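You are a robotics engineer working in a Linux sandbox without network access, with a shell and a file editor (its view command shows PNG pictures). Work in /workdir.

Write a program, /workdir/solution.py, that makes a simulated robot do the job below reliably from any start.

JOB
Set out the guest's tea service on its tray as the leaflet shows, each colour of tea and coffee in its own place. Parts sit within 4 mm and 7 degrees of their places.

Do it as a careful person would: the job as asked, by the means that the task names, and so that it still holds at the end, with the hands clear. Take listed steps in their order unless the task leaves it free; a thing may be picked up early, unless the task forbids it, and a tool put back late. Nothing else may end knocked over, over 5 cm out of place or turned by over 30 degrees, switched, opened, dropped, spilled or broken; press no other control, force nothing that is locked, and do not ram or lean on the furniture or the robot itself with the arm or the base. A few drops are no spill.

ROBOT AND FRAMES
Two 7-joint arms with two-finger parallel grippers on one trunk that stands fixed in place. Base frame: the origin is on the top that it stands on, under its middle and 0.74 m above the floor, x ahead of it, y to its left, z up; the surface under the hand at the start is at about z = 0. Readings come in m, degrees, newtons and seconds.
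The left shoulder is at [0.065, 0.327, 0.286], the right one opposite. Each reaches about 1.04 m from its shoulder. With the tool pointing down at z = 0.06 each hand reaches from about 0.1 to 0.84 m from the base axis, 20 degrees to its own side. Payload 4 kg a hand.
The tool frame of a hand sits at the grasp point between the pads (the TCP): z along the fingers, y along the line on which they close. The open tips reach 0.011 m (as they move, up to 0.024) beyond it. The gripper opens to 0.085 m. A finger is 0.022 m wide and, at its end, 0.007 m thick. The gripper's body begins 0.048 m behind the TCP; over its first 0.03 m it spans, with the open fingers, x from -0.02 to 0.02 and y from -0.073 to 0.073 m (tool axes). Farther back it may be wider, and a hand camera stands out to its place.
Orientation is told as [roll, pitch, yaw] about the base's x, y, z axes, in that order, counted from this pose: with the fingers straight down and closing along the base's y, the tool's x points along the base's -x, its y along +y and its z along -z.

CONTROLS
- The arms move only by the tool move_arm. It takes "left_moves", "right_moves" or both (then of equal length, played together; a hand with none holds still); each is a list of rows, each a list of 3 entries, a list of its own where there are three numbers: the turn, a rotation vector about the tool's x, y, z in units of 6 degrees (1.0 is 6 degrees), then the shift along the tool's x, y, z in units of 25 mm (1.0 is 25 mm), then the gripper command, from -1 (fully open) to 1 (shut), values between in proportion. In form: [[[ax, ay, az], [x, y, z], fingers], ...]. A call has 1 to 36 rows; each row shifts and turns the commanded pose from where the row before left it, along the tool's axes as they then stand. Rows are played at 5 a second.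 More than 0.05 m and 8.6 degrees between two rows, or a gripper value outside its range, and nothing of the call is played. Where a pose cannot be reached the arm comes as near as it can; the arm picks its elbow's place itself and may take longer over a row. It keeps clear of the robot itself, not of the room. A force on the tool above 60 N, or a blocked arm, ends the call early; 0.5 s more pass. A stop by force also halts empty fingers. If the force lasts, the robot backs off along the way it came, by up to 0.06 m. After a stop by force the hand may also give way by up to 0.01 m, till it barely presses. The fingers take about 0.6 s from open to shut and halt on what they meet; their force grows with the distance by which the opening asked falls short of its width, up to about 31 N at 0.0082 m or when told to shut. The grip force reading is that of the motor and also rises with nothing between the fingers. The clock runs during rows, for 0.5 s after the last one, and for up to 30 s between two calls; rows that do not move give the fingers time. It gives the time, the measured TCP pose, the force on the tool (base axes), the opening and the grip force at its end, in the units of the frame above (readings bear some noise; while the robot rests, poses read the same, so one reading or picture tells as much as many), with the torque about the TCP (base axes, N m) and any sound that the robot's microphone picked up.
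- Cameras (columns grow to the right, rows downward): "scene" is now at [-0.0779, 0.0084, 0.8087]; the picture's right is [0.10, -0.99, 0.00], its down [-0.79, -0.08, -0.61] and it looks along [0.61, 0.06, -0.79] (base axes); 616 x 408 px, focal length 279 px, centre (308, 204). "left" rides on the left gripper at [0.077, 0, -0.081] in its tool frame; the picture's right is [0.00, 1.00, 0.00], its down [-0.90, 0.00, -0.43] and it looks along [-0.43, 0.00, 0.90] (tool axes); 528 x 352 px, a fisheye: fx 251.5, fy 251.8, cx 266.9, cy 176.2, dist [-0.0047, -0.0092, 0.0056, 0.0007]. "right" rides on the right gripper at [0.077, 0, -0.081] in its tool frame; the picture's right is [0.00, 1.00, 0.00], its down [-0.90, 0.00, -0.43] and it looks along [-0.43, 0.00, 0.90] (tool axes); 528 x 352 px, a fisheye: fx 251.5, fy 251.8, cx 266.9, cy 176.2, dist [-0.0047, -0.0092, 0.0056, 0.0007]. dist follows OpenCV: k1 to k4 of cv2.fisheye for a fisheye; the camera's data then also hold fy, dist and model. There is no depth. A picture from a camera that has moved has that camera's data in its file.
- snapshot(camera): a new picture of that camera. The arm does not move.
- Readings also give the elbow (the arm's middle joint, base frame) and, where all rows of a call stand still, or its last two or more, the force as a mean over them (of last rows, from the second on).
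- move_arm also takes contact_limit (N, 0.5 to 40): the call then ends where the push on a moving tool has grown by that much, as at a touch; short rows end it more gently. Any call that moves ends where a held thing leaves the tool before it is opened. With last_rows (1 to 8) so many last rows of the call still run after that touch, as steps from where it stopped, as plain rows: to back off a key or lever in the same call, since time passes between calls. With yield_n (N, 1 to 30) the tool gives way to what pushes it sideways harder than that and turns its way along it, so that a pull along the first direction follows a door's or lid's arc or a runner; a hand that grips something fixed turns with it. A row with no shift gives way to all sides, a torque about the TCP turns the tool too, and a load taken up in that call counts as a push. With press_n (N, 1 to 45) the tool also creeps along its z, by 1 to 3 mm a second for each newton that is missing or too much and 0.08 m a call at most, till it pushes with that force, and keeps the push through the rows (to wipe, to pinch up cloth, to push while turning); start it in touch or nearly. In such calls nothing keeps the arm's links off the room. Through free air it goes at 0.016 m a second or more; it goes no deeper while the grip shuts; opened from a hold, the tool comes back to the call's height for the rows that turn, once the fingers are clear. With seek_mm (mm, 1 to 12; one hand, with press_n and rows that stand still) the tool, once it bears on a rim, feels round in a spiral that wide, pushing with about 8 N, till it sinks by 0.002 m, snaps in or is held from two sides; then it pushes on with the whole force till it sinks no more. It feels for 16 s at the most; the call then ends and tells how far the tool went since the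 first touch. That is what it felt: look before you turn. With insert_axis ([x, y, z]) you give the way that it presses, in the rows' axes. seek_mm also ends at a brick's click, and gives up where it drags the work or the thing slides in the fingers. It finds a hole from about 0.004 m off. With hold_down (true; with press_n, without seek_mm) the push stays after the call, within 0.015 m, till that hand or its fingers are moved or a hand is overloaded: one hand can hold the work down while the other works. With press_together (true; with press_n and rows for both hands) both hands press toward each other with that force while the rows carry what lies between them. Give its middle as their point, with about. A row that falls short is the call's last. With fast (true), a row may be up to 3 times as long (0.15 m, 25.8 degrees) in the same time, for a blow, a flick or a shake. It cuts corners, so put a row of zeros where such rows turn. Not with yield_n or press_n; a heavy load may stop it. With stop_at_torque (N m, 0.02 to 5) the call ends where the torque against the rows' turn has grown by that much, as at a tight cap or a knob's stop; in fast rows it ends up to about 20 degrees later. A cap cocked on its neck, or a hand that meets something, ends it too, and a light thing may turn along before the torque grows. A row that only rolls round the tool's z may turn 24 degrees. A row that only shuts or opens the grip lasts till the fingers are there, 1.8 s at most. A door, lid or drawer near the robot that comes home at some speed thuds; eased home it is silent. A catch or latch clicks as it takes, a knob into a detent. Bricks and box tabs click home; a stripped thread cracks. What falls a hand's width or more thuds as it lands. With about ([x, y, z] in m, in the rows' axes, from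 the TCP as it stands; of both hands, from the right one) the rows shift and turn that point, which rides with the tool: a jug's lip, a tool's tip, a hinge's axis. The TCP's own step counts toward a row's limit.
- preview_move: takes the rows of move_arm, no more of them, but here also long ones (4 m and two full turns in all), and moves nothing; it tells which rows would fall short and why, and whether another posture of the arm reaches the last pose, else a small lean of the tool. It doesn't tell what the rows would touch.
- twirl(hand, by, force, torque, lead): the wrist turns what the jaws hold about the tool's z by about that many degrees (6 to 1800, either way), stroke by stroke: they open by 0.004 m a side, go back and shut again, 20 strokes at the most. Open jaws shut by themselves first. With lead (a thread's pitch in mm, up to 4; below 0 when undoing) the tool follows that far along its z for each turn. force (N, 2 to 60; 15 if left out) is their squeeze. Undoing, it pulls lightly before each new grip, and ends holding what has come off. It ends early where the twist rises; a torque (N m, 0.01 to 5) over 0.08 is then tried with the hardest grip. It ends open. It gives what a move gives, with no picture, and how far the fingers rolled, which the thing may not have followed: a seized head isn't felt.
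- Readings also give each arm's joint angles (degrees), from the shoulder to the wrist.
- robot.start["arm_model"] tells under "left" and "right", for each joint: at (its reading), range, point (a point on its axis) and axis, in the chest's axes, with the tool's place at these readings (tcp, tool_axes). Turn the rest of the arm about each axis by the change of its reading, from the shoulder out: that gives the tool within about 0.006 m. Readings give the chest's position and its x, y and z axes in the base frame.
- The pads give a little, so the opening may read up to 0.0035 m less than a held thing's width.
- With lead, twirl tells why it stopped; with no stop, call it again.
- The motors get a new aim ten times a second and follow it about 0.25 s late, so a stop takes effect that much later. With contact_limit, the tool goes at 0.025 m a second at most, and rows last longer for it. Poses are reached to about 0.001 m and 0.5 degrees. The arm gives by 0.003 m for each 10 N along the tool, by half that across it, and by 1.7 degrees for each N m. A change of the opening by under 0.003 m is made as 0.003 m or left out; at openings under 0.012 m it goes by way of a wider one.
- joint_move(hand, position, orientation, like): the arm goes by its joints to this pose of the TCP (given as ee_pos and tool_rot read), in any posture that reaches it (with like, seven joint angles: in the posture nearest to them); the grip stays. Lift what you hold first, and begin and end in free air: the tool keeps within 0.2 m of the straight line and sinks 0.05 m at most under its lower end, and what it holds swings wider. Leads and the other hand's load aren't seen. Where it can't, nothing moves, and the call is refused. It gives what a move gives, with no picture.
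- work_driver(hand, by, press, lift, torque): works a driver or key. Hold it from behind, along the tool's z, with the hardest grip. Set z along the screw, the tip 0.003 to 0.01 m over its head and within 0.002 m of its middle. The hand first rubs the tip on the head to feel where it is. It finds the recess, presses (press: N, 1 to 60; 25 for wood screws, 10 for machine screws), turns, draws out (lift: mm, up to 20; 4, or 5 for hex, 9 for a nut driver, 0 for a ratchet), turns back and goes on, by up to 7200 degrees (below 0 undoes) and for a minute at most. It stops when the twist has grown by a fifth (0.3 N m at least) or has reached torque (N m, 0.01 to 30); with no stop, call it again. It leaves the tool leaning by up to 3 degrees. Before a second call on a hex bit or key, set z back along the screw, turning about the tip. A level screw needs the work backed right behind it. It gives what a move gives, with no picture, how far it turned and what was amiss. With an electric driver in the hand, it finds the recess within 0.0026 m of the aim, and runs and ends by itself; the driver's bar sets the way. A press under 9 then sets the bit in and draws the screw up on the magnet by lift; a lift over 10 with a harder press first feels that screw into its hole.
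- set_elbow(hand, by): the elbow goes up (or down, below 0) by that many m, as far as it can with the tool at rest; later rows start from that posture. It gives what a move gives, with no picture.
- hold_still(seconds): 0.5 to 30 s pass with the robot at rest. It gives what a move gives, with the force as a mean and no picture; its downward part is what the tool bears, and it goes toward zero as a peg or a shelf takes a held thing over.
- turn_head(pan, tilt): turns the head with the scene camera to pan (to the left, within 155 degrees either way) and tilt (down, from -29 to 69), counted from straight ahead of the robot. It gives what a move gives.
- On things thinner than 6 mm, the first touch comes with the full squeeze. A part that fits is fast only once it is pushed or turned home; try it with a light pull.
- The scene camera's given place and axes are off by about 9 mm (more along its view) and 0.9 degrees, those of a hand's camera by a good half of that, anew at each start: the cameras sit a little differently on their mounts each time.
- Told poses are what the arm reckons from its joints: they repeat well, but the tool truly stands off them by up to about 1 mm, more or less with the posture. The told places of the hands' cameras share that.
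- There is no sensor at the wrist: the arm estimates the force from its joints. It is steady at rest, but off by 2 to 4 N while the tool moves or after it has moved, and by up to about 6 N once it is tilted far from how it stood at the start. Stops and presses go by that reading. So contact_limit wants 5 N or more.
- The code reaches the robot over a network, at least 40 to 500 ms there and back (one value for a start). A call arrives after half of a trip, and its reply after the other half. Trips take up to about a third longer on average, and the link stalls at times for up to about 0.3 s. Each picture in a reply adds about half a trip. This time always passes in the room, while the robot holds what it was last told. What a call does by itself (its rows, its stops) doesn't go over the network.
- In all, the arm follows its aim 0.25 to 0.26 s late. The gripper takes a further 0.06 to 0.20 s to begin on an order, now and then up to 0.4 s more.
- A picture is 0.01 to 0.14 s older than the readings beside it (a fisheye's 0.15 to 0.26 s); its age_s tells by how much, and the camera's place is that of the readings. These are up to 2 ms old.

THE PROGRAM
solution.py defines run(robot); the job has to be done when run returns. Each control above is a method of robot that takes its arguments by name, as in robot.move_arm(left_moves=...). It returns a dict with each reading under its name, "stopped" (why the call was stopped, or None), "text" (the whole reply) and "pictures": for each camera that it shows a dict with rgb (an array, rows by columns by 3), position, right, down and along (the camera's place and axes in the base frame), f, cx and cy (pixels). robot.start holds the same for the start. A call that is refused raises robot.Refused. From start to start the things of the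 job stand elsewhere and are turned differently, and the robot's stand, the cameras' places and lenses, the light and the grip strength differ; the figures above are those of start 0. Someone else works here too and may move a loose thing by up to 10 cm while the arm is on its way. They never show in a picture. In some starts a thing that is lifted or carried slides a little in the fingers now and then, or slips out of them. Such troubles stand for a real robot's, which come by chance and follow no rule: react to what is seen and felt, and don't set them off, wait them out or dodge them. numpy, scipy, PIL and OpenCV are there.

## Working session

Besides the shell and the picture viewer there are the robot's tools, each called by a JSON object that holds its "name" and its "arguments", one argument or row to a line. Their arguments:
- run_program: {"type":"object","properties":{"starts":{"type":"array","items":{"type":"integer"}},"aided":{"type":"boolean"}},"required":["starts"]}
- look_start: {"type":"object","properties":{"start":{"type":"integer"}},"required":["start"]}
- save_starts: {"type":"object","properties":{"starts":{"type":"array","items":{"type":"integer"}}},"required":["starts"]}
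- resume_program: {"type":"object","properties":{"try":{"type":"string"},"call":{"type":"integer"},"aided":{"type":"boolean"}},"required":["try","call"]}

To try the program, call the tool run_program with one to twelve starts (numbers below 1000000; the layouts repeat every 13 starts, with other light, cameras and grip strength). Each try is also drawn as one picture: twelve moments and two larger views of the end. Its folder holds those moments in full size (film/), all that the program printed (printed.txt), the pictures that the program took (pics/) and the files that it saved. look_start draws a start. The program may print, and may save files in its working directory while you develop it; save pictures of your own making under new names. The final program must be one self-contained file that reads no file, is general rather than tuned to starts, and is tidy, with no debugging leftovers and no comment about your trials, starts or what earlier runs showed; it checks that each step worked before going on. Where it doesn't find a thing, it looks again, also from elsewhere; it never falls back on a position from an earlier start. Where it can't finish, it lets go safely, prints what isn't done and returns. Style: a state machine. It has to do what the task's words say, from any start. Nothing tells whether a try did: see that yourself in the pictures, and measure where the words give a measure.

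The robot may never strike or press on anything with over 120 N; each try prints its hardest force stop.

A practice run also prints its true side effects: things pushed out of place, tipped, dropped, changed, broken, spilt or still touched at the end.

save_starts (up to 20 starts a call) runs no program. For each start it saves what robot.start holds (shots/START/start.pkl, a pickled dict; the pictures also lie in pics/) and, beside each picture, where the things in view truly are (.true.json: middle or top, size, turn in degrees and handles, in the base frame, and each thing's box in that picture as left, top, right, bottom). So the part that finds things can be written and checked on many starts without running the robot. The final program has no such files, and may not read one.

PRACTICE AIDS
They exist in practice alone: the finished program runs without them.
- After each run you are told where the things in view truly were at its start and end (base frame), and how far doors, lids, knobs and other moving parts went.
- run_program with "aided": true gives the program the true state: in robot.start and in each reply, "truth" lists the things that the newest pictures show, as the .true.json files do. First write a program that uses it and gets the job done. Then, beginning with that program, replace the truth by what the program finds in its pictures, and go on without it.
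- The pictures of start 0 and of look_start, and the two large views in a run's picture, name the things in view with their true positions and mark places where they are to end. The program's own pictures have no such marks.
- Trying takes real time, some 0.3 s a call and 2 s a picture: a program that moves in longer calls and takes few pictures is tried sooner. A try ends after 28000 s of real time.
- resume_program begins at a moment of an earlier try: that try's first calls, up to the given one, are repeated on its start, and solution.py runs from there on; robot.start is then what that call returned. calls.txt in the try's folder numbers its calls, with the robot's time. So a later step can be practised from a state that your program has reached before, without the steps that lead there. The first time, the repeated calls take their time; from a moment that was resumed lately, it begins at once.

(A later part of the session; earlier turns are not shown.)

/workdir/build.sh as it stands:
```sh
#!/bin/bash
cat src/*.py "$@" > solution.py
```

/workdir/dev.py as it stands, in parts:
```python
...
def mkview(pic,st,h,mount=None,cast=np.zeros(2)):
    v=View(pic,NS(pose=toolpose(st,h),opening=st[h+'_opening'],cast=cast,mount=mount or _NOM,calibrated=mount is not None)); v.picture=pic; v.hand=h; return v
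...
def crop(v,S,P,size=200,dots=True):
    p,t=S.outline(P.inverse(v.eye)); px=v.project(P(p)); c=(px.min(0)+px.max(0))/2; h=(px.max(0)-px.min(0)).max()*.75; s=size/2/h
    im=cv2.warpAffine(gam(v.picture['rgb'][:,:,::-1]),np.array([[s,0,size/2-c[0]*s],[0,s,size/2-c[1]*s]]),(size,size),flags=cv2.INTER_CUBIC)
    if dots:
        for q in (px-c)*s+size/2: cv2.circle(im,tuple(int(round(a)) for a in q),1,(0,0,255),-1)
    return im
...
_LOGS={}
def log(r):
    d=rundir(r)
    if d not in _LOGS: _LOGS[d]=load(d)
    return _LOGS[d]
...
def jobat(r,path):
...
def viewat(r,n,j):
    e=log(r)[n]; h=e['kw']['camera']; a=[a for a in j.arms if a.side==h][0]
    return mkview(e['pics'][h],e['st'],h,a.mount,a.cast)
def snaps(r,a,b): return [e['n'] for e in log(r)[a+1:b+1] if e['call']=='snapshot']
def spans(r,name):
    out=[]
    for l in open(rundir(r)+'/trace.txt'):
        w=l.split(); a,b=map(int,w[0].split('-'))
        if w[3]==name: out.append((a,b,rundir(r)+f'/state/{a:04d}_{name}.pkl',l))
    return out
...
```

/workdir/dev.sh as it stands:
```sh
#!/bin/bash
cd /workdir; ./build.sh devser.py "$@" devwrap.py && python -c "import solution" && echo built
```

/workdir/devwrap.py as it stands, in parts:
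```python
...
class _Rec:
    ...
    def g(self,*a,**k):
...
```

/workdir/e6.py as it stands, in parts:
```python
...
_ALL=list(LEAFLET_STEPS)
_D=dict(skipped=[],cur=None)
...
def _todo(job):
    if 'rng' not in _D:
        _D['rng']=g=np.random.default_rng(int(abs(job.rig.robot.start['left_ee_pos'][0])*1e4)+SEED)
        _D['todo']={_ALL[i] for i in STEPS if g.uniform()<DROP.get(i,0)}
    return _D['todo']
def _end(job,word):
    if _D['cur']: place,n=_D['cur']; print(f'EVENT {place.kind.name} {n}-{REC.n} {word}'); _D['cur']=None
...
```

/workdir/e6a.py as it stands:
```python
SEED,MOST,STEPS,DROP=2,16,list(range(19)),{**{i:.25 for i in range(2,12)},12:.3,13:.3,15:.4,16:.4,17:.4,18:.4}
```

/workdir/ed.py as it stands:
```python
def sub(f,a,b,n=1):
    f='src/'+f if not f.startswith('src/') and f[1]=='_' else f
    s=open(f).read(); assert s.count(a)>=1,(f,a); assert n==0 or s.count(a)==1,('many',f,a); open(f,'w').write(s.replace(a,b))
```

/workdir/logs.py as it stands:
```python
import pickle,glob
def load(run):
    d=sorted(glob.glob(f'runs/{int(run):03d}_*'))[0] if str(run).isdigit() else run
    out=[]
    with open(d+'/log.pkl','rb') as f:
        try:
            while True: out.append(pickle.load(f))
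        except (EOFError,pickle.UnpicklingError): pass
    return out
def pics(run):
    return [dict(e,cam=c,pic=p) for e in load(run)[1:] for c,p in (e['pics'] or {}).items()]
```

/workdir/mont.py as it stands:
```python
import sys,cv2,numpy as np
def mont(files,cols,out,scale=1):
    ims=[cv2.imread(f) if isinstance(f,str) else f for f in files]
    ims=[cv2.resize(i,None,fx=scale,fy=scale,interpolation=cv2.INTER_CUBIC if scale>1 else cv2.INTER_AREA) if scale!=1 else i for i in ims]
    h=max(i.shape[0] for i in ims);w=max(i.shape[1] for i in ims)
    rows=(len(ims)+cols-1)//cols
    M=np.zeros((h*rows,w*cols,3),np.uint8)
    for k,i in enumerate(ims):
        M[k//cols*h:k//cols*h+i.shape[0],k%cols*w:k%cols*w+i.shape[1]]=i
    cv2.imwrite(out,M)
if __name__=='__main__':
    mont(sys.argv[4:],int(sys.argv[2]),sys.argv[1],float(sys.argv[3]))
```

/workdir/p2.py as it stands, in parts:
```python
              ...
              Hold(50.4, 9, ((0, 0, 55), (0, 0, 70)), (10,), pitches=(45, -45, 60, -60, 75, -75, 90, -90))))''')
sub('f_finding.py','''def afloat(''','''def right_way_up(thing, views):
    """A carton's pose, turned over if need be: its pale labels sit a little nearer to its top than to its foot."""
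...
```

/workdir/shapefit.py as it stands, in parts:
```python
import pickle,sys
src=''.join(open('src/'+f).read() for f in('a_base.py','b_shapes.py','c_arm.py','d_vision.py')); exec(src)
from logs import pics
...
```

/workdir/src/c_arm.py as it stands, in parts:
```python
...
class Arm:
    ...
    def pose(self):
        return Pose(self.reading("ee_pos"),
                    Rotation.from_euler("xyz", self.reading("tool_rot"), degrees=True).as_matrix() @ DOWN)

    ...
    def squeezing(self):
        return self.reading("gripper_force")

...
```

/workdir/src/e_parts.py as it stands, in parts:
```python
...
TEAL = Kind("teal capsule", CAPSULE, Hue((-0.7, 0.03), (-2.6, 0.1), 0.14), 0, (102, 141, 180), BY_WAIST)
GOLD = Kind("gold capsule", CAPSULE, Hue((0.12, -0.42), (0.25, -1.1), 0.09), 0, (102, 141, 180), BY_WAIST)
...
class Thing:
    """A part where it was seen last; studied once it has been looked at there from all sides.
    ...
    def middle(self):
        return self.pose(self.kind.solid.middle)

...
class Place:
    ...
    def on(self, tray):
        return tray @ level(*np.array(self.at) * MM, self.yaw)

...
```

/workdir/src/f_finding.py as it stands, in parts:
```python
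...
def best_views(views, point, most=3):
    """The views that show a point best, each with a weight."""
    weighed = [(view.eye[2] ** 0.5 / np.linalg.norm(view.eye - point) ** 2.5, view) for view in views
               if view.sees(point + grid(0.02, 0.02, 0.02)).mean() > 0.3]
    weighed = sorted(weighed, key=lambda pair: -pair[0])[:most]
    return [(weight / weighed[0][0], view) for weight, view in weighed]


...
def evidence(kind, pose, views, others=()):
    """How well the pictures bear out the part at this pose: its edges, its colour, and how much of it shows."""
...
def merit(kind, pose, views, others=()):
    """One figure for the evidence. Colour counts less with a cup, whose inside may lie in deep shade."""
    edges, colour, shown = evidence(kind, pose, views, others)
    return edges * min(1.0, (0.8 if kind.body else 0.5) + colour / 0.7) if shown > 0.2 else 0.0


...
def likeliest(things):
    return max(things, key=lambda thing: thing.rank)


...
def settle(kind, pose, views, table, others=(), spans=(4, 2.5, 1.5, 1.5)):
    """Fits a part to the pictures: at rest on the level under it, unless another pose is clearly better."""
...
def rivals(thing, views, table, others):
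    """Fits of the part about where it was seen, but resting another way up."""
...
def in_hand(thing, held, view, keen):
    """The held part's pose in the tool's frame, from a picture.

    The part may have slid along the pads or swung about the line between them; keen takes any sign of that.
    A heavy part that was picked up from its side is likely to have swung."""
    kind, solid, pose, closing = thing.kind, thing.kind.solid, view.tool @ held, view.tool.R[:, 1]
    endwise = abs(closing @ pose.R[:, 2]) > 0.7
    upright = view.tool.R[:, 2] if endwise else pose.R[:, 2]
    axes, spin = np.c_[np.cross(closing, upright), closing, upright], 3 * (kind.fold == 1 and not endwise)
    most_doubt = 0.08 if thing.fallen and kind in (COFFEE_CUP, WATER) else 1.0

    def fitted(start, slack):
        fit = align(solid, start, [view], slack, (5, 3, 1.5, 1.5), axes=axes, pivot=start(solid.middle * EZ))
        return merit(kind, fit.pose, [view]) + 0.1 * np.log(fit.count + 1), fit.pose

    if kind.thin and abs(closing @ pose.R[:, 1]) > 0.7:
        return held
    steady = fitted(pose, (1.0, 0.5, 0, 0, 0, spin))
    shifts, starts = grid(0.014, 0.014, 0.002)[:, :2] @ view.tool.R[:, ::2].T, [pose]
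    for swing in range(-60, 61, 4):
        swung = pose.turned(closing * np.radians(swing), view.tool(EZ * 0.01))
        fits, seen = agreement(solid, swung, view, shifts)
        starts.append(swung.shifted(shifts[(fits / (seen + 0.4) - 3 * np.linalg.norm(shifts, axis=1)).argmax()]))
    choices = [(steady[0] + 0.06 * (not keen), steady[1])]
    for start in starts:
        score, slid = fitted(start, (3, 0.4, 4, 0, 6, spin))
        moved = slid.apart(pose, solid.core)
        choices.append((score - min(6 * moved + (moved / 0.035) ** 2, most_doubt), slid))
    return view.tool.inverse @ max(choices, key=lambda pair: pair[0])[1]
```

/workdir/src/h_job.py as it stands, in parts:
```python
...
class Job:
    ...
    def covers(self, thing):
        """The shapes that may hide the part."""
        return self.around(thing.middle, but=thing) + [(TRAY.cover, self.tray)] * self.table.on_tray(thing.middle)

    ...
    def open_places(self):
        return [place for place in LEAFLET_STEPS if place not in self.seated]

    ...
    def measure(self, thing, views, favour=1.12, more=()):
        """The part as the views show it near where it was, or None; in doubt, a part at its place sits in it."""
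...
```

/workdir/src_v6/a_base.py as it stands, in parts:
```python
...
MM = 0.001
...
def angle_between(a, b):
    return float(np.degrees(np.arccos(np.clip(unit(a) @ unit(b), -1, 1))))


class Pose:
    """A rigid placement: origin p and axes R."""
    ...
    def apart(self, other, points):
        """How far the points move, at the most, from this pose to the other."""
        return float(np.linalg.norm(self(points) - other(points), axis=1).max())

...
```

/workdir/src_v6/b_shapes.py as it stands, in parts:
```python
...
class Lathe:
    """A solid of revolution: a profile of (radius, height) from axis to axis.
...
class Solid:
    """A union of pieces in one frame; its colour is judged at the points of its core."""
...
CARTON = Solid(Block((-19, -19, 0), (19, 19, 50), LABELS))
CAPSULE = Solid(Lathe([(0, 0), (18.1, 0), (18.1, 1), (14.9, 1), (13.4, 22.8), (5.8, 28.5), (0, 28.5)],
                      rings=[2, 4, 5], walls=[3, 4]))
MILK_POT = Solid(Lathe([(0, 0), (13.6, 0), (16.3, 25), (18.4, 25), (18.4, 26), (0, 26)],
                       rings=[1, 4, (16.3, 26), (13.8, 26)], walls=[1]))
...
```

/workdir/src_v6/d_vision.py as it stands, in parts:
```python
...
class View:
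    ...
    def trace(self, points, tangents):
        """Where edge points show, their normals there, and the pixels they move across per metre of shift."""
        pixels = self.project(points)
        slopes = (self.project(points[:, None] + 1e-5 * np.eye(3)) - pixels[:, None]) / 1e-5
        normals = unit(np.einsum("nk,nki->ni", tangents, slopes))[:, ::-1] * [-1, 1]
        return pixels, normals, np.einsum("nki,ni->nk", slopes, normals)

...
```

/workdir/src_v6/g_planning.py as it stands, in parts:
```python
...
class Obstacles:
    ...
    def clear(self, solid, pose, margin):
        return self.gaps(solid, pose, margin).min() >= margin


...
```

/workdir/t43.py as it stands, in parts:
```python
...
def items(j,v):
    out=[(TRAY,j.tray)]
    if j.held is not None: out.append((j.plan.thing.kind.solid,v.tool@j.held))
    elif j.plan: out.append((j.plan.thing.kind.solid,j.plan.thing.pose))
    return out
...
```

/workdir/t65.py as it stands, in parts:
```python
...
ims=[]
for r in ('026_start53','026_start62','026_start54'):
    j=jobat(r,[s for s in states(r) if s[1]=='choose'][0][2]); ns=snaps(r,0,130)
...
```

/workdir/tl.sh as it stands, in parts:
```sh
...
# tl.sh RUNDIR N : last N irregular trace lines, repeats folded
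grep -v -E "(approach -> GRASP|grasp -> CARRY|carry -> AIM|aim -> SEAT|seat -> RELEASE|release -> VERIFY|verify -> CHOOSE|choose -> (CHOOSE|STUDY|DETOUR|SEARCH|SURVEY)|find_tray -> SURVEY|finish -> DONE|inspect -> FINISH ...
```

```bash
cd /workdir && cat t50.py; cat > t78.py <<'E'
# collect first AIM pictures of all parts -> aims.pkl (small crops are not enough; keep whole views)
from dev import *
import dev,gc
out=[]
for d in sorted(glob.glob('runs/02[349]*')):
    try: sp=spans(d,'aim'); gr=spans(d,'grasp')
    except Exception: continue
    firsts=[next((s for s in sp if s[0]>=g[1]),None) for g in gr if 'CARRY' in g[3]]
    for s in firsts:
        if not s or 'capsule' not in s[3] and 'capsule' not in (log(d)[s[1]].get('tag') or ''): continue
        ns=snaps(d,s[0],s[1])
        if not ns: continue
        try: j=jobat(d,s[2])
        except Exception as e: continue
        e=log(d)[ns[0]]; h=e['kw']['camera']; a=j.arm; t=j.plan.thing
        out.append((d[5:],ns[0],t.kind.name,(t.pose.p,t.pose.R),(j.held.p,j.held.R),e['pics'][h],{k:v for k,v in e['st'].items() if k!='truth'},h,(a.mount.p,a.mount.R),a.cast))
    dev._LOGS.clear(); gc.collect()
pickle.dump(out,open('aims.pkl','wb')); print(len(out))
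E
python3 t78.py; cat > t79.py <<'E'
from dev import *
import dev
A=pickle.load(open('aims.pkl','rb'))
prof=[(0, 0), (18.1, 0), (18.1, 1), (14.9, 1), (13.4, 22.8), (5.8, 28.5), (0, 28.5)]
for rings in eval(sys.argv[1]):
    S=Solid(Lathe(prof,rings=rings,walls=[3,4])); mv=[]; me=[]
    for r,n,name,P,H,pic,st,h,M,cast in A:
        k=replace(TEAL if 'teal' in name else GOLD,solid=S); t=Thing(k,Pose(*P)); v=mkview(pic,st,h,Pose(*M),cast); b=Pose(*H); a=in_hand(t,b,v,False)
        mv.append(a.apart(b,S.skin)/MM); me.append(merit(k,v.tool@a,[v]))
    mv=np.array(mv); print(rings,'moved',np.percentile(mv,[50,75,90,95]).round(2),'merit',np.percentile(me,[5,50]).round(2),[(A[i][0][-2:],A[i][1],round(mv[i],1)) for i in np.flatnonzero(mv>2.5)],flush=True)
E
(python3 t79.py "[[2,4,5],[2,3,4]]" &  python3 t79.py "[[2,3,4,5]]"; wait)
```

```text
# t50.py GLOB.. : re-measures every approach/verify/study offline; prints what disagrees with truth (aided) or flips
from dev import *
import dev
from multiprocessing import Pool
def job(r):
    cv2.setNumThreads(1); o=''; n=0; tt=0
    for name in ('approach','verify','study'):
      for a,b,f,l in spans(r,name):
        j=jobat(r,f); th=j.subject if name=='study' else j.plan.thing
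        if th.kind.thin: continue
        V=[viewat(r,n,j) for n in snaps(r,a,b)]
        if not V: continue
        T=[]
        for e in log(r)[a:b+1]:
            T=e['st'].get('truth') or T
        t=min([t for t in T if th.kind.name.split()[-1] in t['name']],key=lambda t:np.linalg.norm(th.middle-t['centre']),default=None)
        if t and np.linalg.norm(th.middle-t['centre'])>.03: t=None
        t0=time.time(); old=th.pose; s=j.measure(th,V,1.26 if name=="verify" else 1.12); tt+=time.time()-t0; n+=1
        if s is None:
            if t or 'GRASP' in l: o+=f'  {name} {a} {th.kind.name} None {t and (t["centre"],t["tilt"])}\n'
        elif (abs(s.pose.tilt-t['tilt'])>6 or np.linalg.norm(s.middle-t['centre'])>.004) if t else angle_between(s.pose.R[:,2],old.R[:,2])>25:
            o+=f'  {name} {a} {th.kind.name} was {old.tilt:.0f} now {s.middle.round(3)} tilt {s.pose.tilt:.0f} m {s.merit:.2f} {t and (t["centre"],t["tilt"])}\n'
    dev._LOGS.clear(); return f'{r} {n} {tt/max(n,1):.1f}s\n'+o
with Pool(2) as p: print(''.join(p.map(job,[os.path.basename(d) for g in sys.argv[1:] for d in sorted(glob.glob('runs/'+g)) if os.path.exists(d+'/log.pkl')],1)))
134
[2, 4, 5] moved [0.45 0.63 0.88 3.05] merit [0.48 0.56] [('41', 306, np.float64(3.5)), ('60', 326, np.float64(3.6)), ('73', 295, np.float64(2.8)), ('75', 240, np.float64(12.5)), ('75', 278, np.float64(12.7)), ('75', 316, np.float64(12.8)), ('75', 351, np.float64(12.6)), ('75', 436, np.float64(12.7))]
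[2, 3, 4, 5] moved [0.56 0.73 0.91 1.04] merit [0.47 0.58] [('41', 306, np.float64(3.4)), ('60', 326, np.float64(3.7)), ('73', 295, np.float64(2.8)), ('75', 278, np.float64(12.2)), ('75', 351, np.float64(12.6))]
[2, 3, 4] moved [0.54 0.69 0.85 0.93] merit [0.59 0.74] [('63', 252, np.float64(3.7))]
```

```bash
cd /workdir && cat > t80.py <<'E'
# re-measure capsules offline with a variant model; compare with truth (aided runs) 
from dev import *
import dev
prof=[(0, 0), (18.1, 0), (18.1, 1), (14.9, 1), (13.4, 22.8), (5.8, 28.5), (0, 28.5)]
var=eval(sys.argv[1]); S=Solid(Lathe(prof,walls=[3,4],**var)); CAPSULE.__dict__.update(S.__dict__)
cv2.setNumThreads(1); errs=[]; bad=[]; ms=[]; flips=[]
for d in [d for g in sys.argv[2:] for d in sorted(glob.glob('runs/'+g)) if os.path.exists(d+'/log.pkl')]:
    r=d[5:]
    for name in ('approach','verify','study'):
      for a,b,f,l in spans(r,name):
        j=jobat(r,f); th=j.subject if name=='study' else j.plan.thing
        if 'capsule' not in th.kind.name: continue
        V=[viewat(r,n,j) for n in snaps(r,a,b)]
        if not V: continue
        T=[]
        for e in log(r)[a:b+1]: T=e['st'].get('truth') or T
        t=min([t for t in T if 'capsule' in t['name']],key=lambda t:np.linalg.norm(th.middle-t['centre']),default=None)
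        if t and np.linalg.norm(th.middle-t['centre'])>.02: t=None
        old=th.pose; s=j.measure(th,V,1.26 if name=="verify" else 1.12)
        if s is None:
            if t or 'GRASP' in l: bad.append((r,name,a,None))
            continue
        ms.append(s.merit)
        if t:
            e=np.linalg.norm(s.middle-t['centre'])/MM; errs.append(e)
            if abs(s.pose.tilt-t['tilt'])>6 or e>4: bad.append((r,name,a,round(s.pose.tilt),t['tilt'],round(e,1)))
        elif angle_between(s.pose.R[:,2],old.R[:,2])>8: flips.append((r[2:3]+r[-2:],name[0],a,round(old.tilt),round(s.pose.tilt)))
    dev._LOGS.clear()
print(var,len(ms),'merit',np.percentile(ms,[2,10,50]).round(2),'err',len(errs),np.percentile(errs,[50,90,98]).round(2),'\n bad',bad,'\n flips',flips)
E
(timeout 570 python3 t80.py "dict(rings=[2,4,5])" '026*' '028*' '029_start7[35]' & timeout 570 python3 t80.py "dict(rings=[2,3,4],bend=5)" '026*' '028*' '029_start7[35]'; wait)
```

```text
{'rings': [2, 4, 5]} 237 merit [0.38 0.63 0.75] err 134 [1.31 4.99 6.18] 
 bad [('026_start56', 'approach', 471, None), ('026_start56', 'approach', 476, None), ('026_start56', 'approach', 482, None), ('026_start56', 'approach', 488, 102, 141, np.float64(8.6)), ('026_start56', 'approach', 494, None), ('026_start56', 'approach', 500, None), ('026_start56', 'approach', 506, None), ('026_start56', 'approach', 512, None), ('026_start56', 'approach', 518, 102, 141, np.float64(8.4)), ('026_start56', 'approach', 585, None), ('026_start58', 'study', 452, 0, 19, np.float64(5.9)), ('028_start58', 'study', 292, 0, 19, np.float64(5.8)), ('028_start58', 'study', 300, 0, 19, np.float64(5.9)), ('028_start58', 'study', 308, 0, 19, np.float64(6.0)), ('028_start58', 'study', 316, 0, 19, np.float64(5.9)), ('028_start58', 'study', 324, 0, 19, np.float64(6.5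)), ('028_start58', 'study', 332, 0, 19, np.float64(5.8)), ('028_start58', 'study', 340, 0, 19, np.float64(5.8)), ('028_start58', 'study', 348, 0, 19, np.float64(6.0)), ('028_start58', 'study', 356, 0, 19, np.float64(6.0)), ('028_start61', 'study', 276, 0, 22, np.float64(5.0)), ('028_start61', 'study', 284, 0, 22, np.float64(4.8)), ('028_start61', 'study', 292, 0, 22, np.float64(5.1)), ('028_start61', 'study', 300, 0, 22, np.float64(5.0)), ('028_start61', 'study', 308, 0, 22, np.float64(4.8)), ('028_start61', 'study', 316, 0, 22, np.float64(5.0)), ('028_start61', 'study', 324, 0, 22, np.float64(4.9)), ('028_start61', 'study', 332, 0, 22, np.float64(4.9)), ('028_start61', 'study', 340, 0, 22, np.float64(4.8))] 
 flips [('656', 'a', 555, 102, 90), ('656', 'a', 573, 102, 90), ('656', 'a', 597, 102, 90), ('658', 'a', 511, 0, 102), ('860', 'v', 367, 102, 141), ('860', 's', 342, 12, 141), ('860', 's', 368, 141, 102)]
{'rings': [2, 3, 4], 'bend': 5} 237 merit [0.49 0.7  0.83] err 133 [1.23 2.89 6.14] 
 bad [('026_start56', 'approach', 471, None), ('026_start56', 'approach', 476, None), ('026_start56', 'approach', 482, None), ('026_start56', 'approach', 488, 102, 141, np.float64(8.6)), ('026_start56', 'approach', 494, None), ('026_start56', 'approach', 500, None), ('026_start56', 'approach', 506, None), ('026_start56', 'approach', 512, None), ('026_start56', 'approach', 518, None), ('026_start56', 'approach', 585, None), ('026_start58', 'study', 516, 0, 102, np.float64(1.4)), ('028_start58', 'study', 292, 0, 19, np.float64(5.7)), ('028_start58', 'study', 300, 0, 19, np.float64(5.8)), ('028_start58', 'study', 308, 0, 19, np.float64(5.9)), ('028_start58', 'study', 316, 0, 19, np.float64(6.6)), ('028_start58', 'study', 340, 0, 19, np.float64(5.8)), ('028_start58', 'study', 348, 0,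 19, np.float64(6.5)), ('028_start58', 'study', 356, 0, 19, np.float64(5.9)), ('028_start61', 'study', 276, 0, 22, np.float64(5.0)), ('028_start61', 'study', 284, 0, 22, np.float64(4.8))] 
 flips [('654', 's', 366, 102, 0), ('656', 'a', 573, 102, 78), ('656', 'a', 597, 102, 82), ('658', 'a', 511, 0, 102), ('658', 'a', 571, 102, 102), ('860', 'v', 367, 102, 0), ('860', 's', 342, 12, 141), ('860', 's', 368, 141, 0)]
```

```bash
cd /workdir && python3 - <<'E'
from ed import sub
sub('b_shapes.py','rings=[2, 4, 5], walls=[3, 4]))','rings=[2, 3, 4], walls=[3, 4], bend=5))')
E
cat t69.py; python3 - <<'E'
from dev import *
for r,name,n in [('028_start58','study',292),('028_start61','study',276),('026_start58','study',516),('026_start54','study',366),('028_start60','study',368),('028_start60','study',342)]:
    a,b,f,l=[s for s in spans(r,name) if s[0]==n][0]; j=jobat(r,f); t=j.subject
    T=[]
    for e in log(r)[a:b+1]: T=e['st'].get('truth') or T
    print(r,n,t.kind.name,t.middle.round(3),round(t.pose.tilt),snaps(r,a,b),j.open_places()[0].kind.name,j.open_places()[0].on(j.tray).p.round(3),[(x['centre'],x['tilt']) for x in T if 'capsule' in x['name'] and np.linalg.norm(t.middle-x['centre'])<.03])
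E
```

```text
# t69.py RUN:state:n ... : offline measure of the handled part in that state's views
from dev import *
rows=[]
for arg in sys.argv[1:]:
    r,name,n=arg.split(':'); a,b,f,l=[s for s in spans(r,name) if s[0]==int(n)][0]
    j=jobat(r,f); th=j.subject if name=='study' else j.plan.thing
    V=[viewat(r,n,j) for n in snaps(r,a,b)]
    d=lambda f:f"{f.middle.round(4)} y{f.pose.R[:,1].round(2)} z{f.pose.R[:,2].round(2)} m{f.merit:.2f} r{f.rank:.2f}"
    s=settle(th.kind,th.pose,V,j.table,j.covers(th),(8,4,2.5,1.5,1.5))
    print(arg,'from',d(th),'\n   ->',d(s))
    row=[c for w,v in best_views(V,s.middle) for c in (crop(v,s.kind.solid,s.pose,200),)]
    rows.append(np.hstack(row+[row[0]*0]*(3-len(row))))
if len(rows)%2: rows.append(rows[0]*0)
cv2.imwrite('v/a.png',np.vstack([np.hstack(rows[i:i+2]) for i in range(0,len(rows),2)]))
028_start58 292 teal capsule [0.724 0.875 0.02 ] 19 [295] teal capsule [0.582 0.604 0.007] [([0.724, 0.876, 0.019], 19)]
028_start61 276 gold capsule [0.721 0.788 0.021] 21 [279] gold capsule [0.63  0.604 0.007] [([0.721, 0.788, 0.02], 22)]
026_start58 516 teal capsule [0.314 0.73  0.017] 104 [519, 521, 523, 525, 527] teal capsule [0.582 0.604 0.007] [([0.314, 0.731, 0.015], 102)]
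026_start54 366 teal capsule [0.349 0.666 0.015] 102 [369, 371, 373, 375, 377] teal capsule [0.582 0.454 0.007] []
028_start60 368 teal capsule [0.457 0.823 0.024] 141 [371, 373, 375, 377, 379] teal capsule [0.574 0.591 0.007] []
028_start60 342 teal capsule [0.645 0.819 0.028] 12 [344, 346, 348] teal capsule [0.574 0.591 0.007] []
```

```bash
cd /workdir && cat > t81.py <<'E'
# t81.py RUN:state:n ... : all fits that measure() weighs
from dev import *
rows=[]
for arg in sys.argv[1:]:
    r,name,n=arg.split(':'); a,b,f,l=[s for s in spans(r,name) if s[0]==int(n)][0]
    j=jobat(r,f); th=j.subject if name=='study' else j.plan.thing
    V=[viewat(r,n,j) for n in snaps(r,a,b)]; O=j.covers(th)
    d=lambda f:f"{f.middle.round(4)} tilt {f.pose.tilt:.0f} m{f.merit:.2f} r{f.rank:.2f} ev{np.round(evidence(f.kind,f.pose,V,O),2)}"
    F=[settle(th.kind,th.pose,V,j.table,O,(8,4,2.5,1.5,1.5))]+rivals(th,V,j.table,O)
    print(arg); F=[F[0],likeliest(F[1:])] if F[1:] else F*2
    for s in F: print('   ',d(s))
    rows.append(np.hstack([crop(v,s.kind.solid,s.pose,250) for s in F for w,v in (best_views(V,F[0].middle)*3)[:3]]))
cv2.imwrite('v/a.png',np.vstack(rows))
E
python3 t81.py 026_start58:study:516 026_start54:study:366 028_start60:study:368
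```

```text
026_start58:study:516
    [0.3139 0.7295 0.0148] tilt 102 m0.52 r1.26 ev[0.51 0.81 3.  ]
    [0.3136 0.7299 0.0142] tilt 0 m0.79 r1.28 ev[0.75 0.79 3.  ]
026_start54:study:366
    [0.3494 0.6665 0.0147] tilt 102 m0.52 r1.24 ev[0.51 0.8  3.  ]
    [0.3489 0.6657 0.0143] tilt 0 m0.79 r1.29 ev[0.74 0.79 3.  ]
028_start60:study:368
    [0.4547 0.8241 0.0239] tilt 141 m0.45 r0.89 ev[0.45 0.87 2.99]
    [0.4547 0.8258 0.0232] tilt 0 m0.53 r0.95 ev[0.5  0.86 2.99]
```

View /workdir/v/a.png

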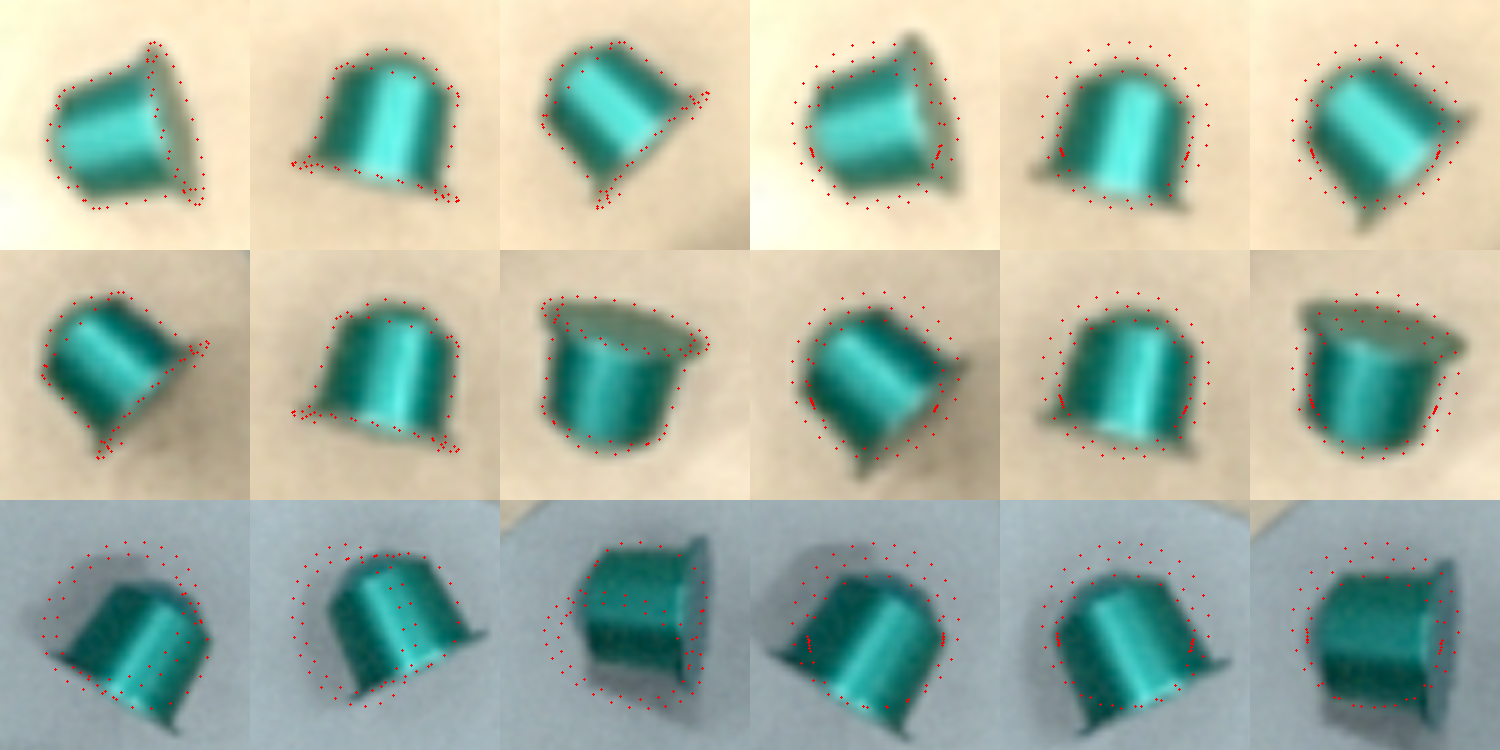

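```bash
cd /workdir && python3 - <<'E'
from ed import sub
sub('b_shapes.py','''CAPSULE = Solid(Lathe([(0, 0), (18.1, 0), (18.1, 1), (14.9, 1), (13.4, 22.8), (5.8, 28.5), (0, 28.5)],
                      rings=[2, 3, 4], walls=[3, 4], bend=5))
''','''CAPSULE_PROFILE = [(0, 0), (18.1, 0), (18.1, 1), (14.9, 1), (13.4, 22.8), (5.8, 28.5), (0, 28.5)]
CAPSULE = Solid(Lathe(CAPSULE_PROFILE, rings=[2, 4, 5], walls=[3, 4]))
CAPSULE_CLOSE_UP = Solid(Lathe(CAPSULE_PROFILE, rings=[2, 3, 4], walls=[3, 4], bend=5))
''')
sub('f_finding.py','''    kind, solid, pose, closing = thing.kind, thing.kind.solid, view.tool @ held, view.tool.R[:, 1]
''','''    kind = replace(thing.kind, solid=CAPSULE_CLOSE_UP) if thing.kind.solid is CAPSULE else thing.kind
    solid, pose, closing = kind.solid, view.tool @ held, view.tool.R[:, 1]
''')
E
sed -i 's/for rings in eval(sys.argv\[1\]):/for rings in [0]:/; s/S=Solid(Lathe(prof,rings=rings,walls=\[3,4\]));/S=CAPSULE;/' t79.py; python3 t79.py; cat e4.py e6.py e6a.py resume.txt
```

```text
0 moved [0.55 0.7  0.85 0.94] merit [0.48 0.55] [('63', 252, np.float64(3.7))]

def _job(robot,d,f):
    if 'arm_model' not in robot.start: robot.start['arm_model']=_pk.load(open('/workdir/runs/016_start0/log.pkl','rb'))['start']['arm_model']
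    j=_restore(Job(robot),f'/workdir/runs/{d}/state/{f}.pkl')
    if not j.bystanders:
        j.bystanders=[Thing(k,j.tray@P) for k,P in zip(BYSTANDERS,(level(-.016,-.547,0),level(.162,-.501,0,95),level(.162,-.595,0)))]
        c=j.table.clutter; j.table.clutter=c[~j.table.under([t.shape for t in j.things()],.012)[j.table.index(c)]]
    return j
def _go(j,state):
    while state is not State.DONE:
        try: state = getattr(j, state.name.lower())()
        except Exception as trouble:
            print(f"{state.name.lower()}: {trouble}")
            state = State.RECOVER if j.may_try("recover", 4) else State.FINISH
def run(robot):
    import json
    d,f=open('/workdir/resume.txt').read().split()[:2]
    j=_job(robot,d,f); _go(j,State[f[5:].upper()])

# ---- dev: practise recovery: let go of parts in mid-carry; skip those that are not recovered
_carry,_choose,_finish,_survey=Job.carry,Job.choose,Job.finish,Job.survey
_ALL=list(LEAFLET_STEPS)
_D=dict(skipped=[],cur=None)
Job.open_places=lambda self:[_ALL[i] for i in STEPS if _ALL[i] not in self.seated and _ALL[i] not in _D['skipped']]
def _missing(self):
    kinds=Counter(p.kind for p in _ALL if p not in self.seated and p not in _D['skipped'])-Counter(t.kind for t in self.loose)
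    return list(kinds.elements())
Job.missing=_missing
def _todo(job):
    if 'rng' not in _D:
        _D['rng']=g=np.random.default_rng(int(abs(job.rig.robot.start['left_ee_pos'][0])*1e4)+SEED)
        _D['todo']={_ALL[i] for i in STEPS if g.uniform()<DROP.get(i,0)}
    return _D['todo']
def _end(job,word):
    if _D['cur']: place,n=_D['cur']; print(f'EVENT {place.kind.name} {n}-{REC.n} {word}'); _D['cur']=None
def choose(self):
    if _D['cur'] and not any(t.kind is _D['cur'][0].kind and (self.table.on_tray(t.middle) or not t.upright) for t in self.loose) and _D['cur'][0] in self.seated and not self.missing(): _end(self,'ok')
    if self.open_places() and self.tries[self.open_places()[0]]>MOST: return State.FINISH
    return _choose(self)
def survey(self):
    if self.table is not None:
        if not self.may_try(('resurvey',self.open_places()[0]),1): return State.FINISH
        self.tries['survey']=1
    return _survey(self)
def finish(self):
    if not self.open_places() or self.table is None or self.held is not None: return _finish(self)
    place=self.open_places()[0]; print(f'FAILED {place.kind.name} at {REC.n}'); _end(self,'FAILED'); _D['skipped'].append(place); self.last_seen=[]; self.tries['recover']=0
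    s=self.subject
    if s in self.loose and s.kind is place.kind: self.loose.remove(s); self.bystanders.append(s)
    return State.CHOOSE
def carry(self):
    plan,arm=self.plan,self.arm
    if plan.place in _todo(self) and not _D['cur']:
        _D['todo'].remove(plan.place); solid=plan.thing.kind.solid
        loads,obstacles=[(hand(round(arm.opening/MM)),Pose()),(solid,self.held)],self.obstacles(but=plan.thing)
        arm.go(arm.aimed.shifted(EZ*0.012),pace=0.006,rest=0)
        poses,last,joints=[],arm.aimed,arm.joints
        for goal in carrying_route(arm,plan.goal.shifted(EZ*(plan.entry+HEADROOM))@self.held.inverse,obstacles,loads):
            part,joints=arm.line(last,goal,joints,0.015); poses+=part; last=goal
        k=int(_D['rng'].uniform(.15,.95)*len(poses))
        _D['cur']=(plan.place,REC.n)
        if k>3 and arm.play(poses[:k-2]): raise Trouble('real slip')
        arm.asked=min(arm.opening+0.012,FULL_OPEN); arm.play(poses[max(k-2,0):k+2])
        raise Trouble(f'let go at {(arm.pose@self.held).p.round(3)}')
    return _carry(self)
Job.carry,Job.choose,Job.finish,Job.survey=carry,choose,finish,survey
SEED,MOST,STEPS,DROP=2,16,list(range(19)),{**{i:.25 for i in range(2,12)},12:.3,13:.3,15:.4,16:.4,17:.4,18:.4}
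019_start1 0124_study
```

```bash
cd /workdir
echo "029_start73 0488_search" > resume.txt && ./dev.sh e4.py && ls runs/029_start73/state | grep 0488
```

```text
built
0488_choose.pkl
0488_search.pkl
```

{"name": "resume_program", "arguments": {
  "try": "029_start73",
  "call": 488
}}

```text
start 73: the program ran to its end; ended at 1447 s after 167 calls; force stops 0; side effects: none; picture: runs/030_start73/film.png
truly, at the start (base frame, m): tea tray middle [0.524, 0.452, 0.017], turned 90.0 degrees; saucer middle [0.453, 0.087, 0.019], turned 89.0 degrees; coffee cup middle [0.694, 0.069, 0.037], turned -113.0 degrees; small water bottle middle [0.409, 0.187, 0.075], turned 88.0 degrees; saucer middle [0.579, 0.085, 0.019], turned 89.0 degrees; coffee cup middle [0.705, 0.177, 0.037], turned 77.0 degrees; small water bottle middle [0.517, 0.208, 0.075], turned 89.0 degrees; welcome card middle [0.596, 0.202, 0.052], turned 89.0 degrees; lower divider middle [0.423, 0.708, 0.025], turned 90.0 degrees; upper divider middle [0.483, 0.708, 0.029], turned 90.0 degrees; breakfast tea carton middle [0.551, 0.748, 0.034], turned 90.0 degrees; mint tea carton middle [0.468, 0.82, 0.034], turned 90.0 degrees; camomile tea carton middle [0.527, 0.686, 0.034], turned 174.0 degrees; berry tea carton middle [0.558, 0.854, 0.034], turned -140.0 degrees; coffee capsule middle [0.726, 0.709, 0.019], turned -142.0 degrees; coffee capsule middle [0.616, 0.748, 0.023], turned 90.0 degrees
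truly, at the end (base frame, m): tea tray middle [0.524, 0.452, 0.017], turned 90.0 degrees; saucer middle [0.59, 0.344, 0.017], turned 118.0 degrees; coffee cup middle [0.589, 0.463, 0.044], turned 90.0 degrees; small water bottle middle [0.45, 0.389, 0.073], turned 118.0 degrees; saucer middle [0.59, 0.454, 0.017], turned 107.0 degrees; coffee cup middle [0.591, 0.353, 0.044], turned 90.0 degrees; small water bottle middle [0.45, 0.323, 0.073], turned 104.0 degrees; welcome card middle [0.444, 0.461, 0.05], turned 91.0 degrees; lower divider middle [0.452, 0.56, 0.024], turned 90.0 degrees; upper divider middle [0.453, 0.559, 0.028], turned 0.0 degrees; breakfast tea carton middle [0.428, 0.534, 0.033], turned 90.0 degrees; mint tea carton middle [0.428, 0.584, 0.033], turned 90.0 degrees; camomile tea carton middle [0.477, 0.535, 0.033], turned -179.0 degrees; berry tea carton middle [0.475, 0.583, 0.033], turned -179.0 degrees; coffee capsule middle [0.623, 0.593, 0.021], turned -130.0 degrees; coffee capsule middle [0.625, 0.539, 0.021], turned 76.0 degrees
carry: the left hand fell short: stopped in row 4 (left hand): the held thing left the tool; the commanded pose is now the measured one
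real s 383 cpu 31 calls 167 clock 1446.6
```

```bash
cd /workdir && grep -h "left the tool" runs/02[2349]*/trace.txt runs/030*/trace.txt -B3 -H | grep -E "left the tool|APPROACH" | awk '{print}' | cut -c6-130 | sed 's/the left hand fell short: stopped in//; s/trace.txt//' | head -40; cat slips.py | head -20
```

```text
023_start50/-366-366 t815 cpu1 choose -> APPROACH saucer right cost 1.2 at [ 0.45  -0.403  0.019] tilt 0 lean 0,0 
023_start50/:379-381 t844 cpu0 carry -> TROUBLE the right hand fell short: stopped in row 9 (right hand): the held t
024_start52/-250-250 t564 cpu2 choose -> APPROACH teal capsule left cost 0.5 at [0.621 0.3   0.023] tilt 0 lean 0,0 
024_start52/:261-262 t584 cpu0 carry -> TROUBLE  row 3 (left hand): the held thi
024_start60/-422-422 t861 cpu2 choose -> APPROACH saucer left cost 1.2 at [0.452 0.087 0.019] tilt 0 lean 0,0 
024_start60/:435-437 t889 cpu0 carry -> TROUBLE  row 5 (left hand): the held thi
029_start66/-604-604 t1400 cpu1 choose -> APPROACH saucer left cost 1.2 at [0.574 0.016 0.019] tilt 0 lean 0,0 
029_start66/:617-619 t1426 cpu0 carry -> TROUBLE  row 14 (left hand): the held t
029_start67/-407-407 t808 cpu2 choose -> APPROACH saucer left cost 1.2 at [ 0.447 -0.036  0.019] tilt 0 lean 0,0 
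029_start67/:419-421 t848 cpu0 carry -> TROUBLE  row 9 (left hand): the held thi
029_start69/-449-449 t922 cpu1 choose -> APPROACH saucer left cost 1.2 at [ 0.575 -0.034  0.019] tilt 0 lean 0,0 
029_start69/:462-464 t946 cpu0 carry -> TROUBLE  row 15 (left hand): the held th
029_start73/-79-79 t198 cpu0 choose -> APPROACH breakfast tea left cost 0.3 at [0.551 0.748 0.034] tilt 0 lean 0,0 
029_start73/:90-92 t219 cpu0 carry -> TROUBLE  row 5 (left hand): the held thing
029_start73/-471-471 t1028 cpu1 choose -> APPROACH saucer left cost 1.2 at [0.578 0.085 0.019] tilt 0 lean 0,0 
029_start73/:484-486 t1053 cpu0 carry -> TROUBLE  row 18 (left hand): the held t
029_start74/-447-447 t925 cpu1 choose -> APPROACH saucer left cost 1.2 at [0.573 0.115 0.019] tilt 0 lean 0,0 
029_start74/:460-462 t948 cpu0 carry -> TROUBLE  row 1 (left hand): the held thi
030_start73/-18-18 t1108 cpu0 detour -> APPROACH 
030_start73/:30-31 t1130 cpu0 carry -> TROUBLE  row 4 (left hand): the held thin
from dev import *
import dev
for d in sorted(glob.glob('runs/'+sys.argv[1])):
    if not os.path.exists(d+'/log.pkl'): continue
    try: L=load(d)
    except Exception: continue
    for e in L[1:]:
        t=e.get('text') or ''
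        if 'left the tool' in t and not e['tag'].startswith('release'):
            h='left' if 'left_moves' in e['kw'] else 'right'; p=L[e['n']-1]['st']
            print(d[5:],e['n'],e['tag'],p[h+'_ee_pos'],'->',e['st'][h+'_ee_pos'],'rows',len(e['kw'].get(h+'_moves',[])),[l for l in t.split('\n') if 'sound' in l or 'thud' in l or 'hear' in l])
```

```bash
cd /workdir && cat > t82.py <<'E'
from dev import *
import dev
rows=[]
for d in [d for g in sys.argv[1:] for d in sorted(glob.glob('runs/'+g)) if os.path.exists(d+'/trace.txt')]:
    L=log(d); C=spans(d,'carry')
    for a,b,f,l in spans(d,'grasp'):
        if 'CARRY' not in l or 'saucer' not in L[b]['tag']: continue
        c=next((s for s in C if s[0]==b),None)
        if not c: continue
        h='left' if 'left_moves' in L[b]['kw'] else 'right'; g=lambda n,k:L[n]['st'][h+'_'+k]
        j=jobat(d,f); t=j.plan.thing
        rows.append((int('left the tool' in c[3]),d[7:8]+'_'+d[-2:],b,g(b,'gripper_force'),[round(g(n,'opening')*1000,1) for n in range(b,c[1]+1)],[g(n,'gripper_force') for n in range(b+1,c[1]+1)],round((g(b-2,'ee_pos')[2]-t.pose.p[2])*1000,1),round((g(b,'ee_pos')[2]-t.pose.p[2])*1000,1),bool(L[b-2]['stopped']),round(t.pose.tilt)))
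    dev._LOGS.clear()
for r in sorted(rows,key=lambda r:(-r[0],r[3])): print(*r)
E
python3 t82.py '02[2349]*' '030*' > /tmp/o.txt; head -9 /tmp/o.txt; tail -n +10 /tmp/o.txt | awk 'NR%3==0'; wc -l /tmp/o.txt
```

```text
1 0_73 30 17.0 [31.8, 24.8] [0.0] 29.1 33.6 False 17
1 9_73 484 20.1 [33.3, 33.3, 22.4] [20.5, 0.2] 30.1 32.2 False 0
1 3_50 379 20.6 [34.0, 34.0, 24.9] [20.2, 0.0] 28.8 30.7 False 0
1 9_66 617 21.5 [32.8, 32.8, 25.3] [21.9, 0.0] 29.6 31.8 False 0
1 9_69 462 21.7 [32.8, 32.8, 25.0] [21.3, 0.2] 30.4 32.4 False 0
1 4_60 435 27.0 [33.5, 33.5, 24.7] [26.6, 0.0] 28.5 30.5 False 1
1 9_74 460 37.5 [32.8, 30.5, 25.2] [2.3, 0.1] 30.1 32.5 False 0
1 9_67 419 43.5 [32.8, 32.8, 25.2] [43.9, 0.0] 30.0 32.2 False 0
0 9_72 425 15.6 [34.0, 34.0, 34.0] [15.5, 15.9] 30.2 32.4 False 0
0 2_32 442 17.6 [34.1, 34.1, 34.1] [17.5, 17.5] 30.2 32.5 False 0
0 9_76 374 18.0 [34.0, 34.0, 34.0] [17.6, 17.6] 30.5 32.4 False 0
0 4_62 384 18.8 [34.0, 34.0, 34.0] [18.2, 18.7] 29.7 32.0 False 0
0 4_58 455 19.5 [32.9, 32.9, 32.9, 32.9] [19.3, 19.9, 19.7] 30.0 32.1 False 0
0 3_50 426 20.2 [34.0, 34.0, 34.0, 34.0] [20.0, 19.9, 20.1] 30.0 32.1 False 0
0 9_69 439 21.2 [32.8, 32.8, 32.8] [21.1, 21.4] 30.0 32.4 False 0
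0 9_66 685 21.5 [33.5, 33.5, 33.5] [21.6, 21.6] 29.9 31.8 False 0
0 3_39 362 23.1 [33.2, 33.2, 33.2] [23.5, 23.5] 30.3 32.7 False 0
0 4_58 431 24.6 [33.7, 33.7, 33.7] [24.7, 24.7] 28.7 30.6 False 0
0 9_70 433 26.5 [32.9, 32.9, 32.9] [26.7, 26.4] 30.6 32.9 False 0
0 4_52 417 27.0 [33.2, 33.2, 33.2] [26.9, 27.1] 29.9 32.1 False 0
0 3_49 379 27.3 [32.8, 32.8, 32.8] [27.3, 27.3] 28.9 30.9 False 0
0 3_47 396 29.3 [33.2, 33.2, 33.2, 32.8] [29.6, 28.8, 28.7] 29.7 32.1 False 0
0 3_40 461 31.0 [32.9, 32.9, 32.9] [31.0, 31.2] 30.1 32.5 False 0
0 4_63 411 31.8 [34.1, 34.1, 34.1] [31.5, 31.2] 28.8 30.3 False 0
0 3_44 393 33.0 [32.9, 32.9, 32.9] [32.8, 32.9] 29.5 32.1 False 0
0 2_30 416 33.4 [33.6, 33.6, 33.6] [41.0, 40.7] 29.0 30.9 False 0
0 4_59 413 34.0 [32.8, 32.8, 32.8, 32.8] [34.1, 34.0, 33.3] 29.7 31.9 False 0
0 9_71 412 36.6 [33.6, 33.6, 33.6] [36.8, 36.6] 29.7 32.2 False 0
0 2_33 390 37.7 [32.8, 32.8, 32.8, 32.8] [38.4, 37.9, 37.8] 30.3 32.4 False 0
0 2_33 367 38.3 [33.6, 33.6, 33.6] [38.1, 37.8] 30.4 32.7 False 0
0 3_48 434 41.0 [32.8, 32.8, 32.8, 32.8] [40.8, 40.9, 40.5] 28.7 30.6 False 0
0 9_67 476 43.3 [32.8, 32.8, 32.8, 32.8] [43.4, 43.3, 44.1] 29.9 32.3 False 0
79 /tmp/o.txt
```

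```bash
cd /workdir && python3 - <<'E'
s=open('e6.py').read()
s=s.replace("_D['todo']={_ALL[i] for i in STEPS if g.uniform()<DROP.get(i,0)}","_D['todo']=[_ALL[i] for i in STEPS for _ in range(int(DROP.get(i,0)+g.uniform()))]")
s=s.replace("    if plan.place in _todo(self) and not _D['cur']:\n","    if plan.place in _todo(self) and (not _D['cur'] or _D['cur'][0] is plan.place) and self.misses==0 and arm.pose.apart(plan.thing.pose@plan.grip,[(0,0,0)])<.01:\n        _end(self,'ok'); self.tries[plan.place]=1; self.tries['recover']=0\n")
open('e6.py','w').write(s)
open('e6a.py','w').write("SEED,MOST,STEPS,DROP=3,16,[12,13,14,15,16],{15:2,16:4}\n")
E
./dev.sh e6a.py e6.py
```

```text
built
```

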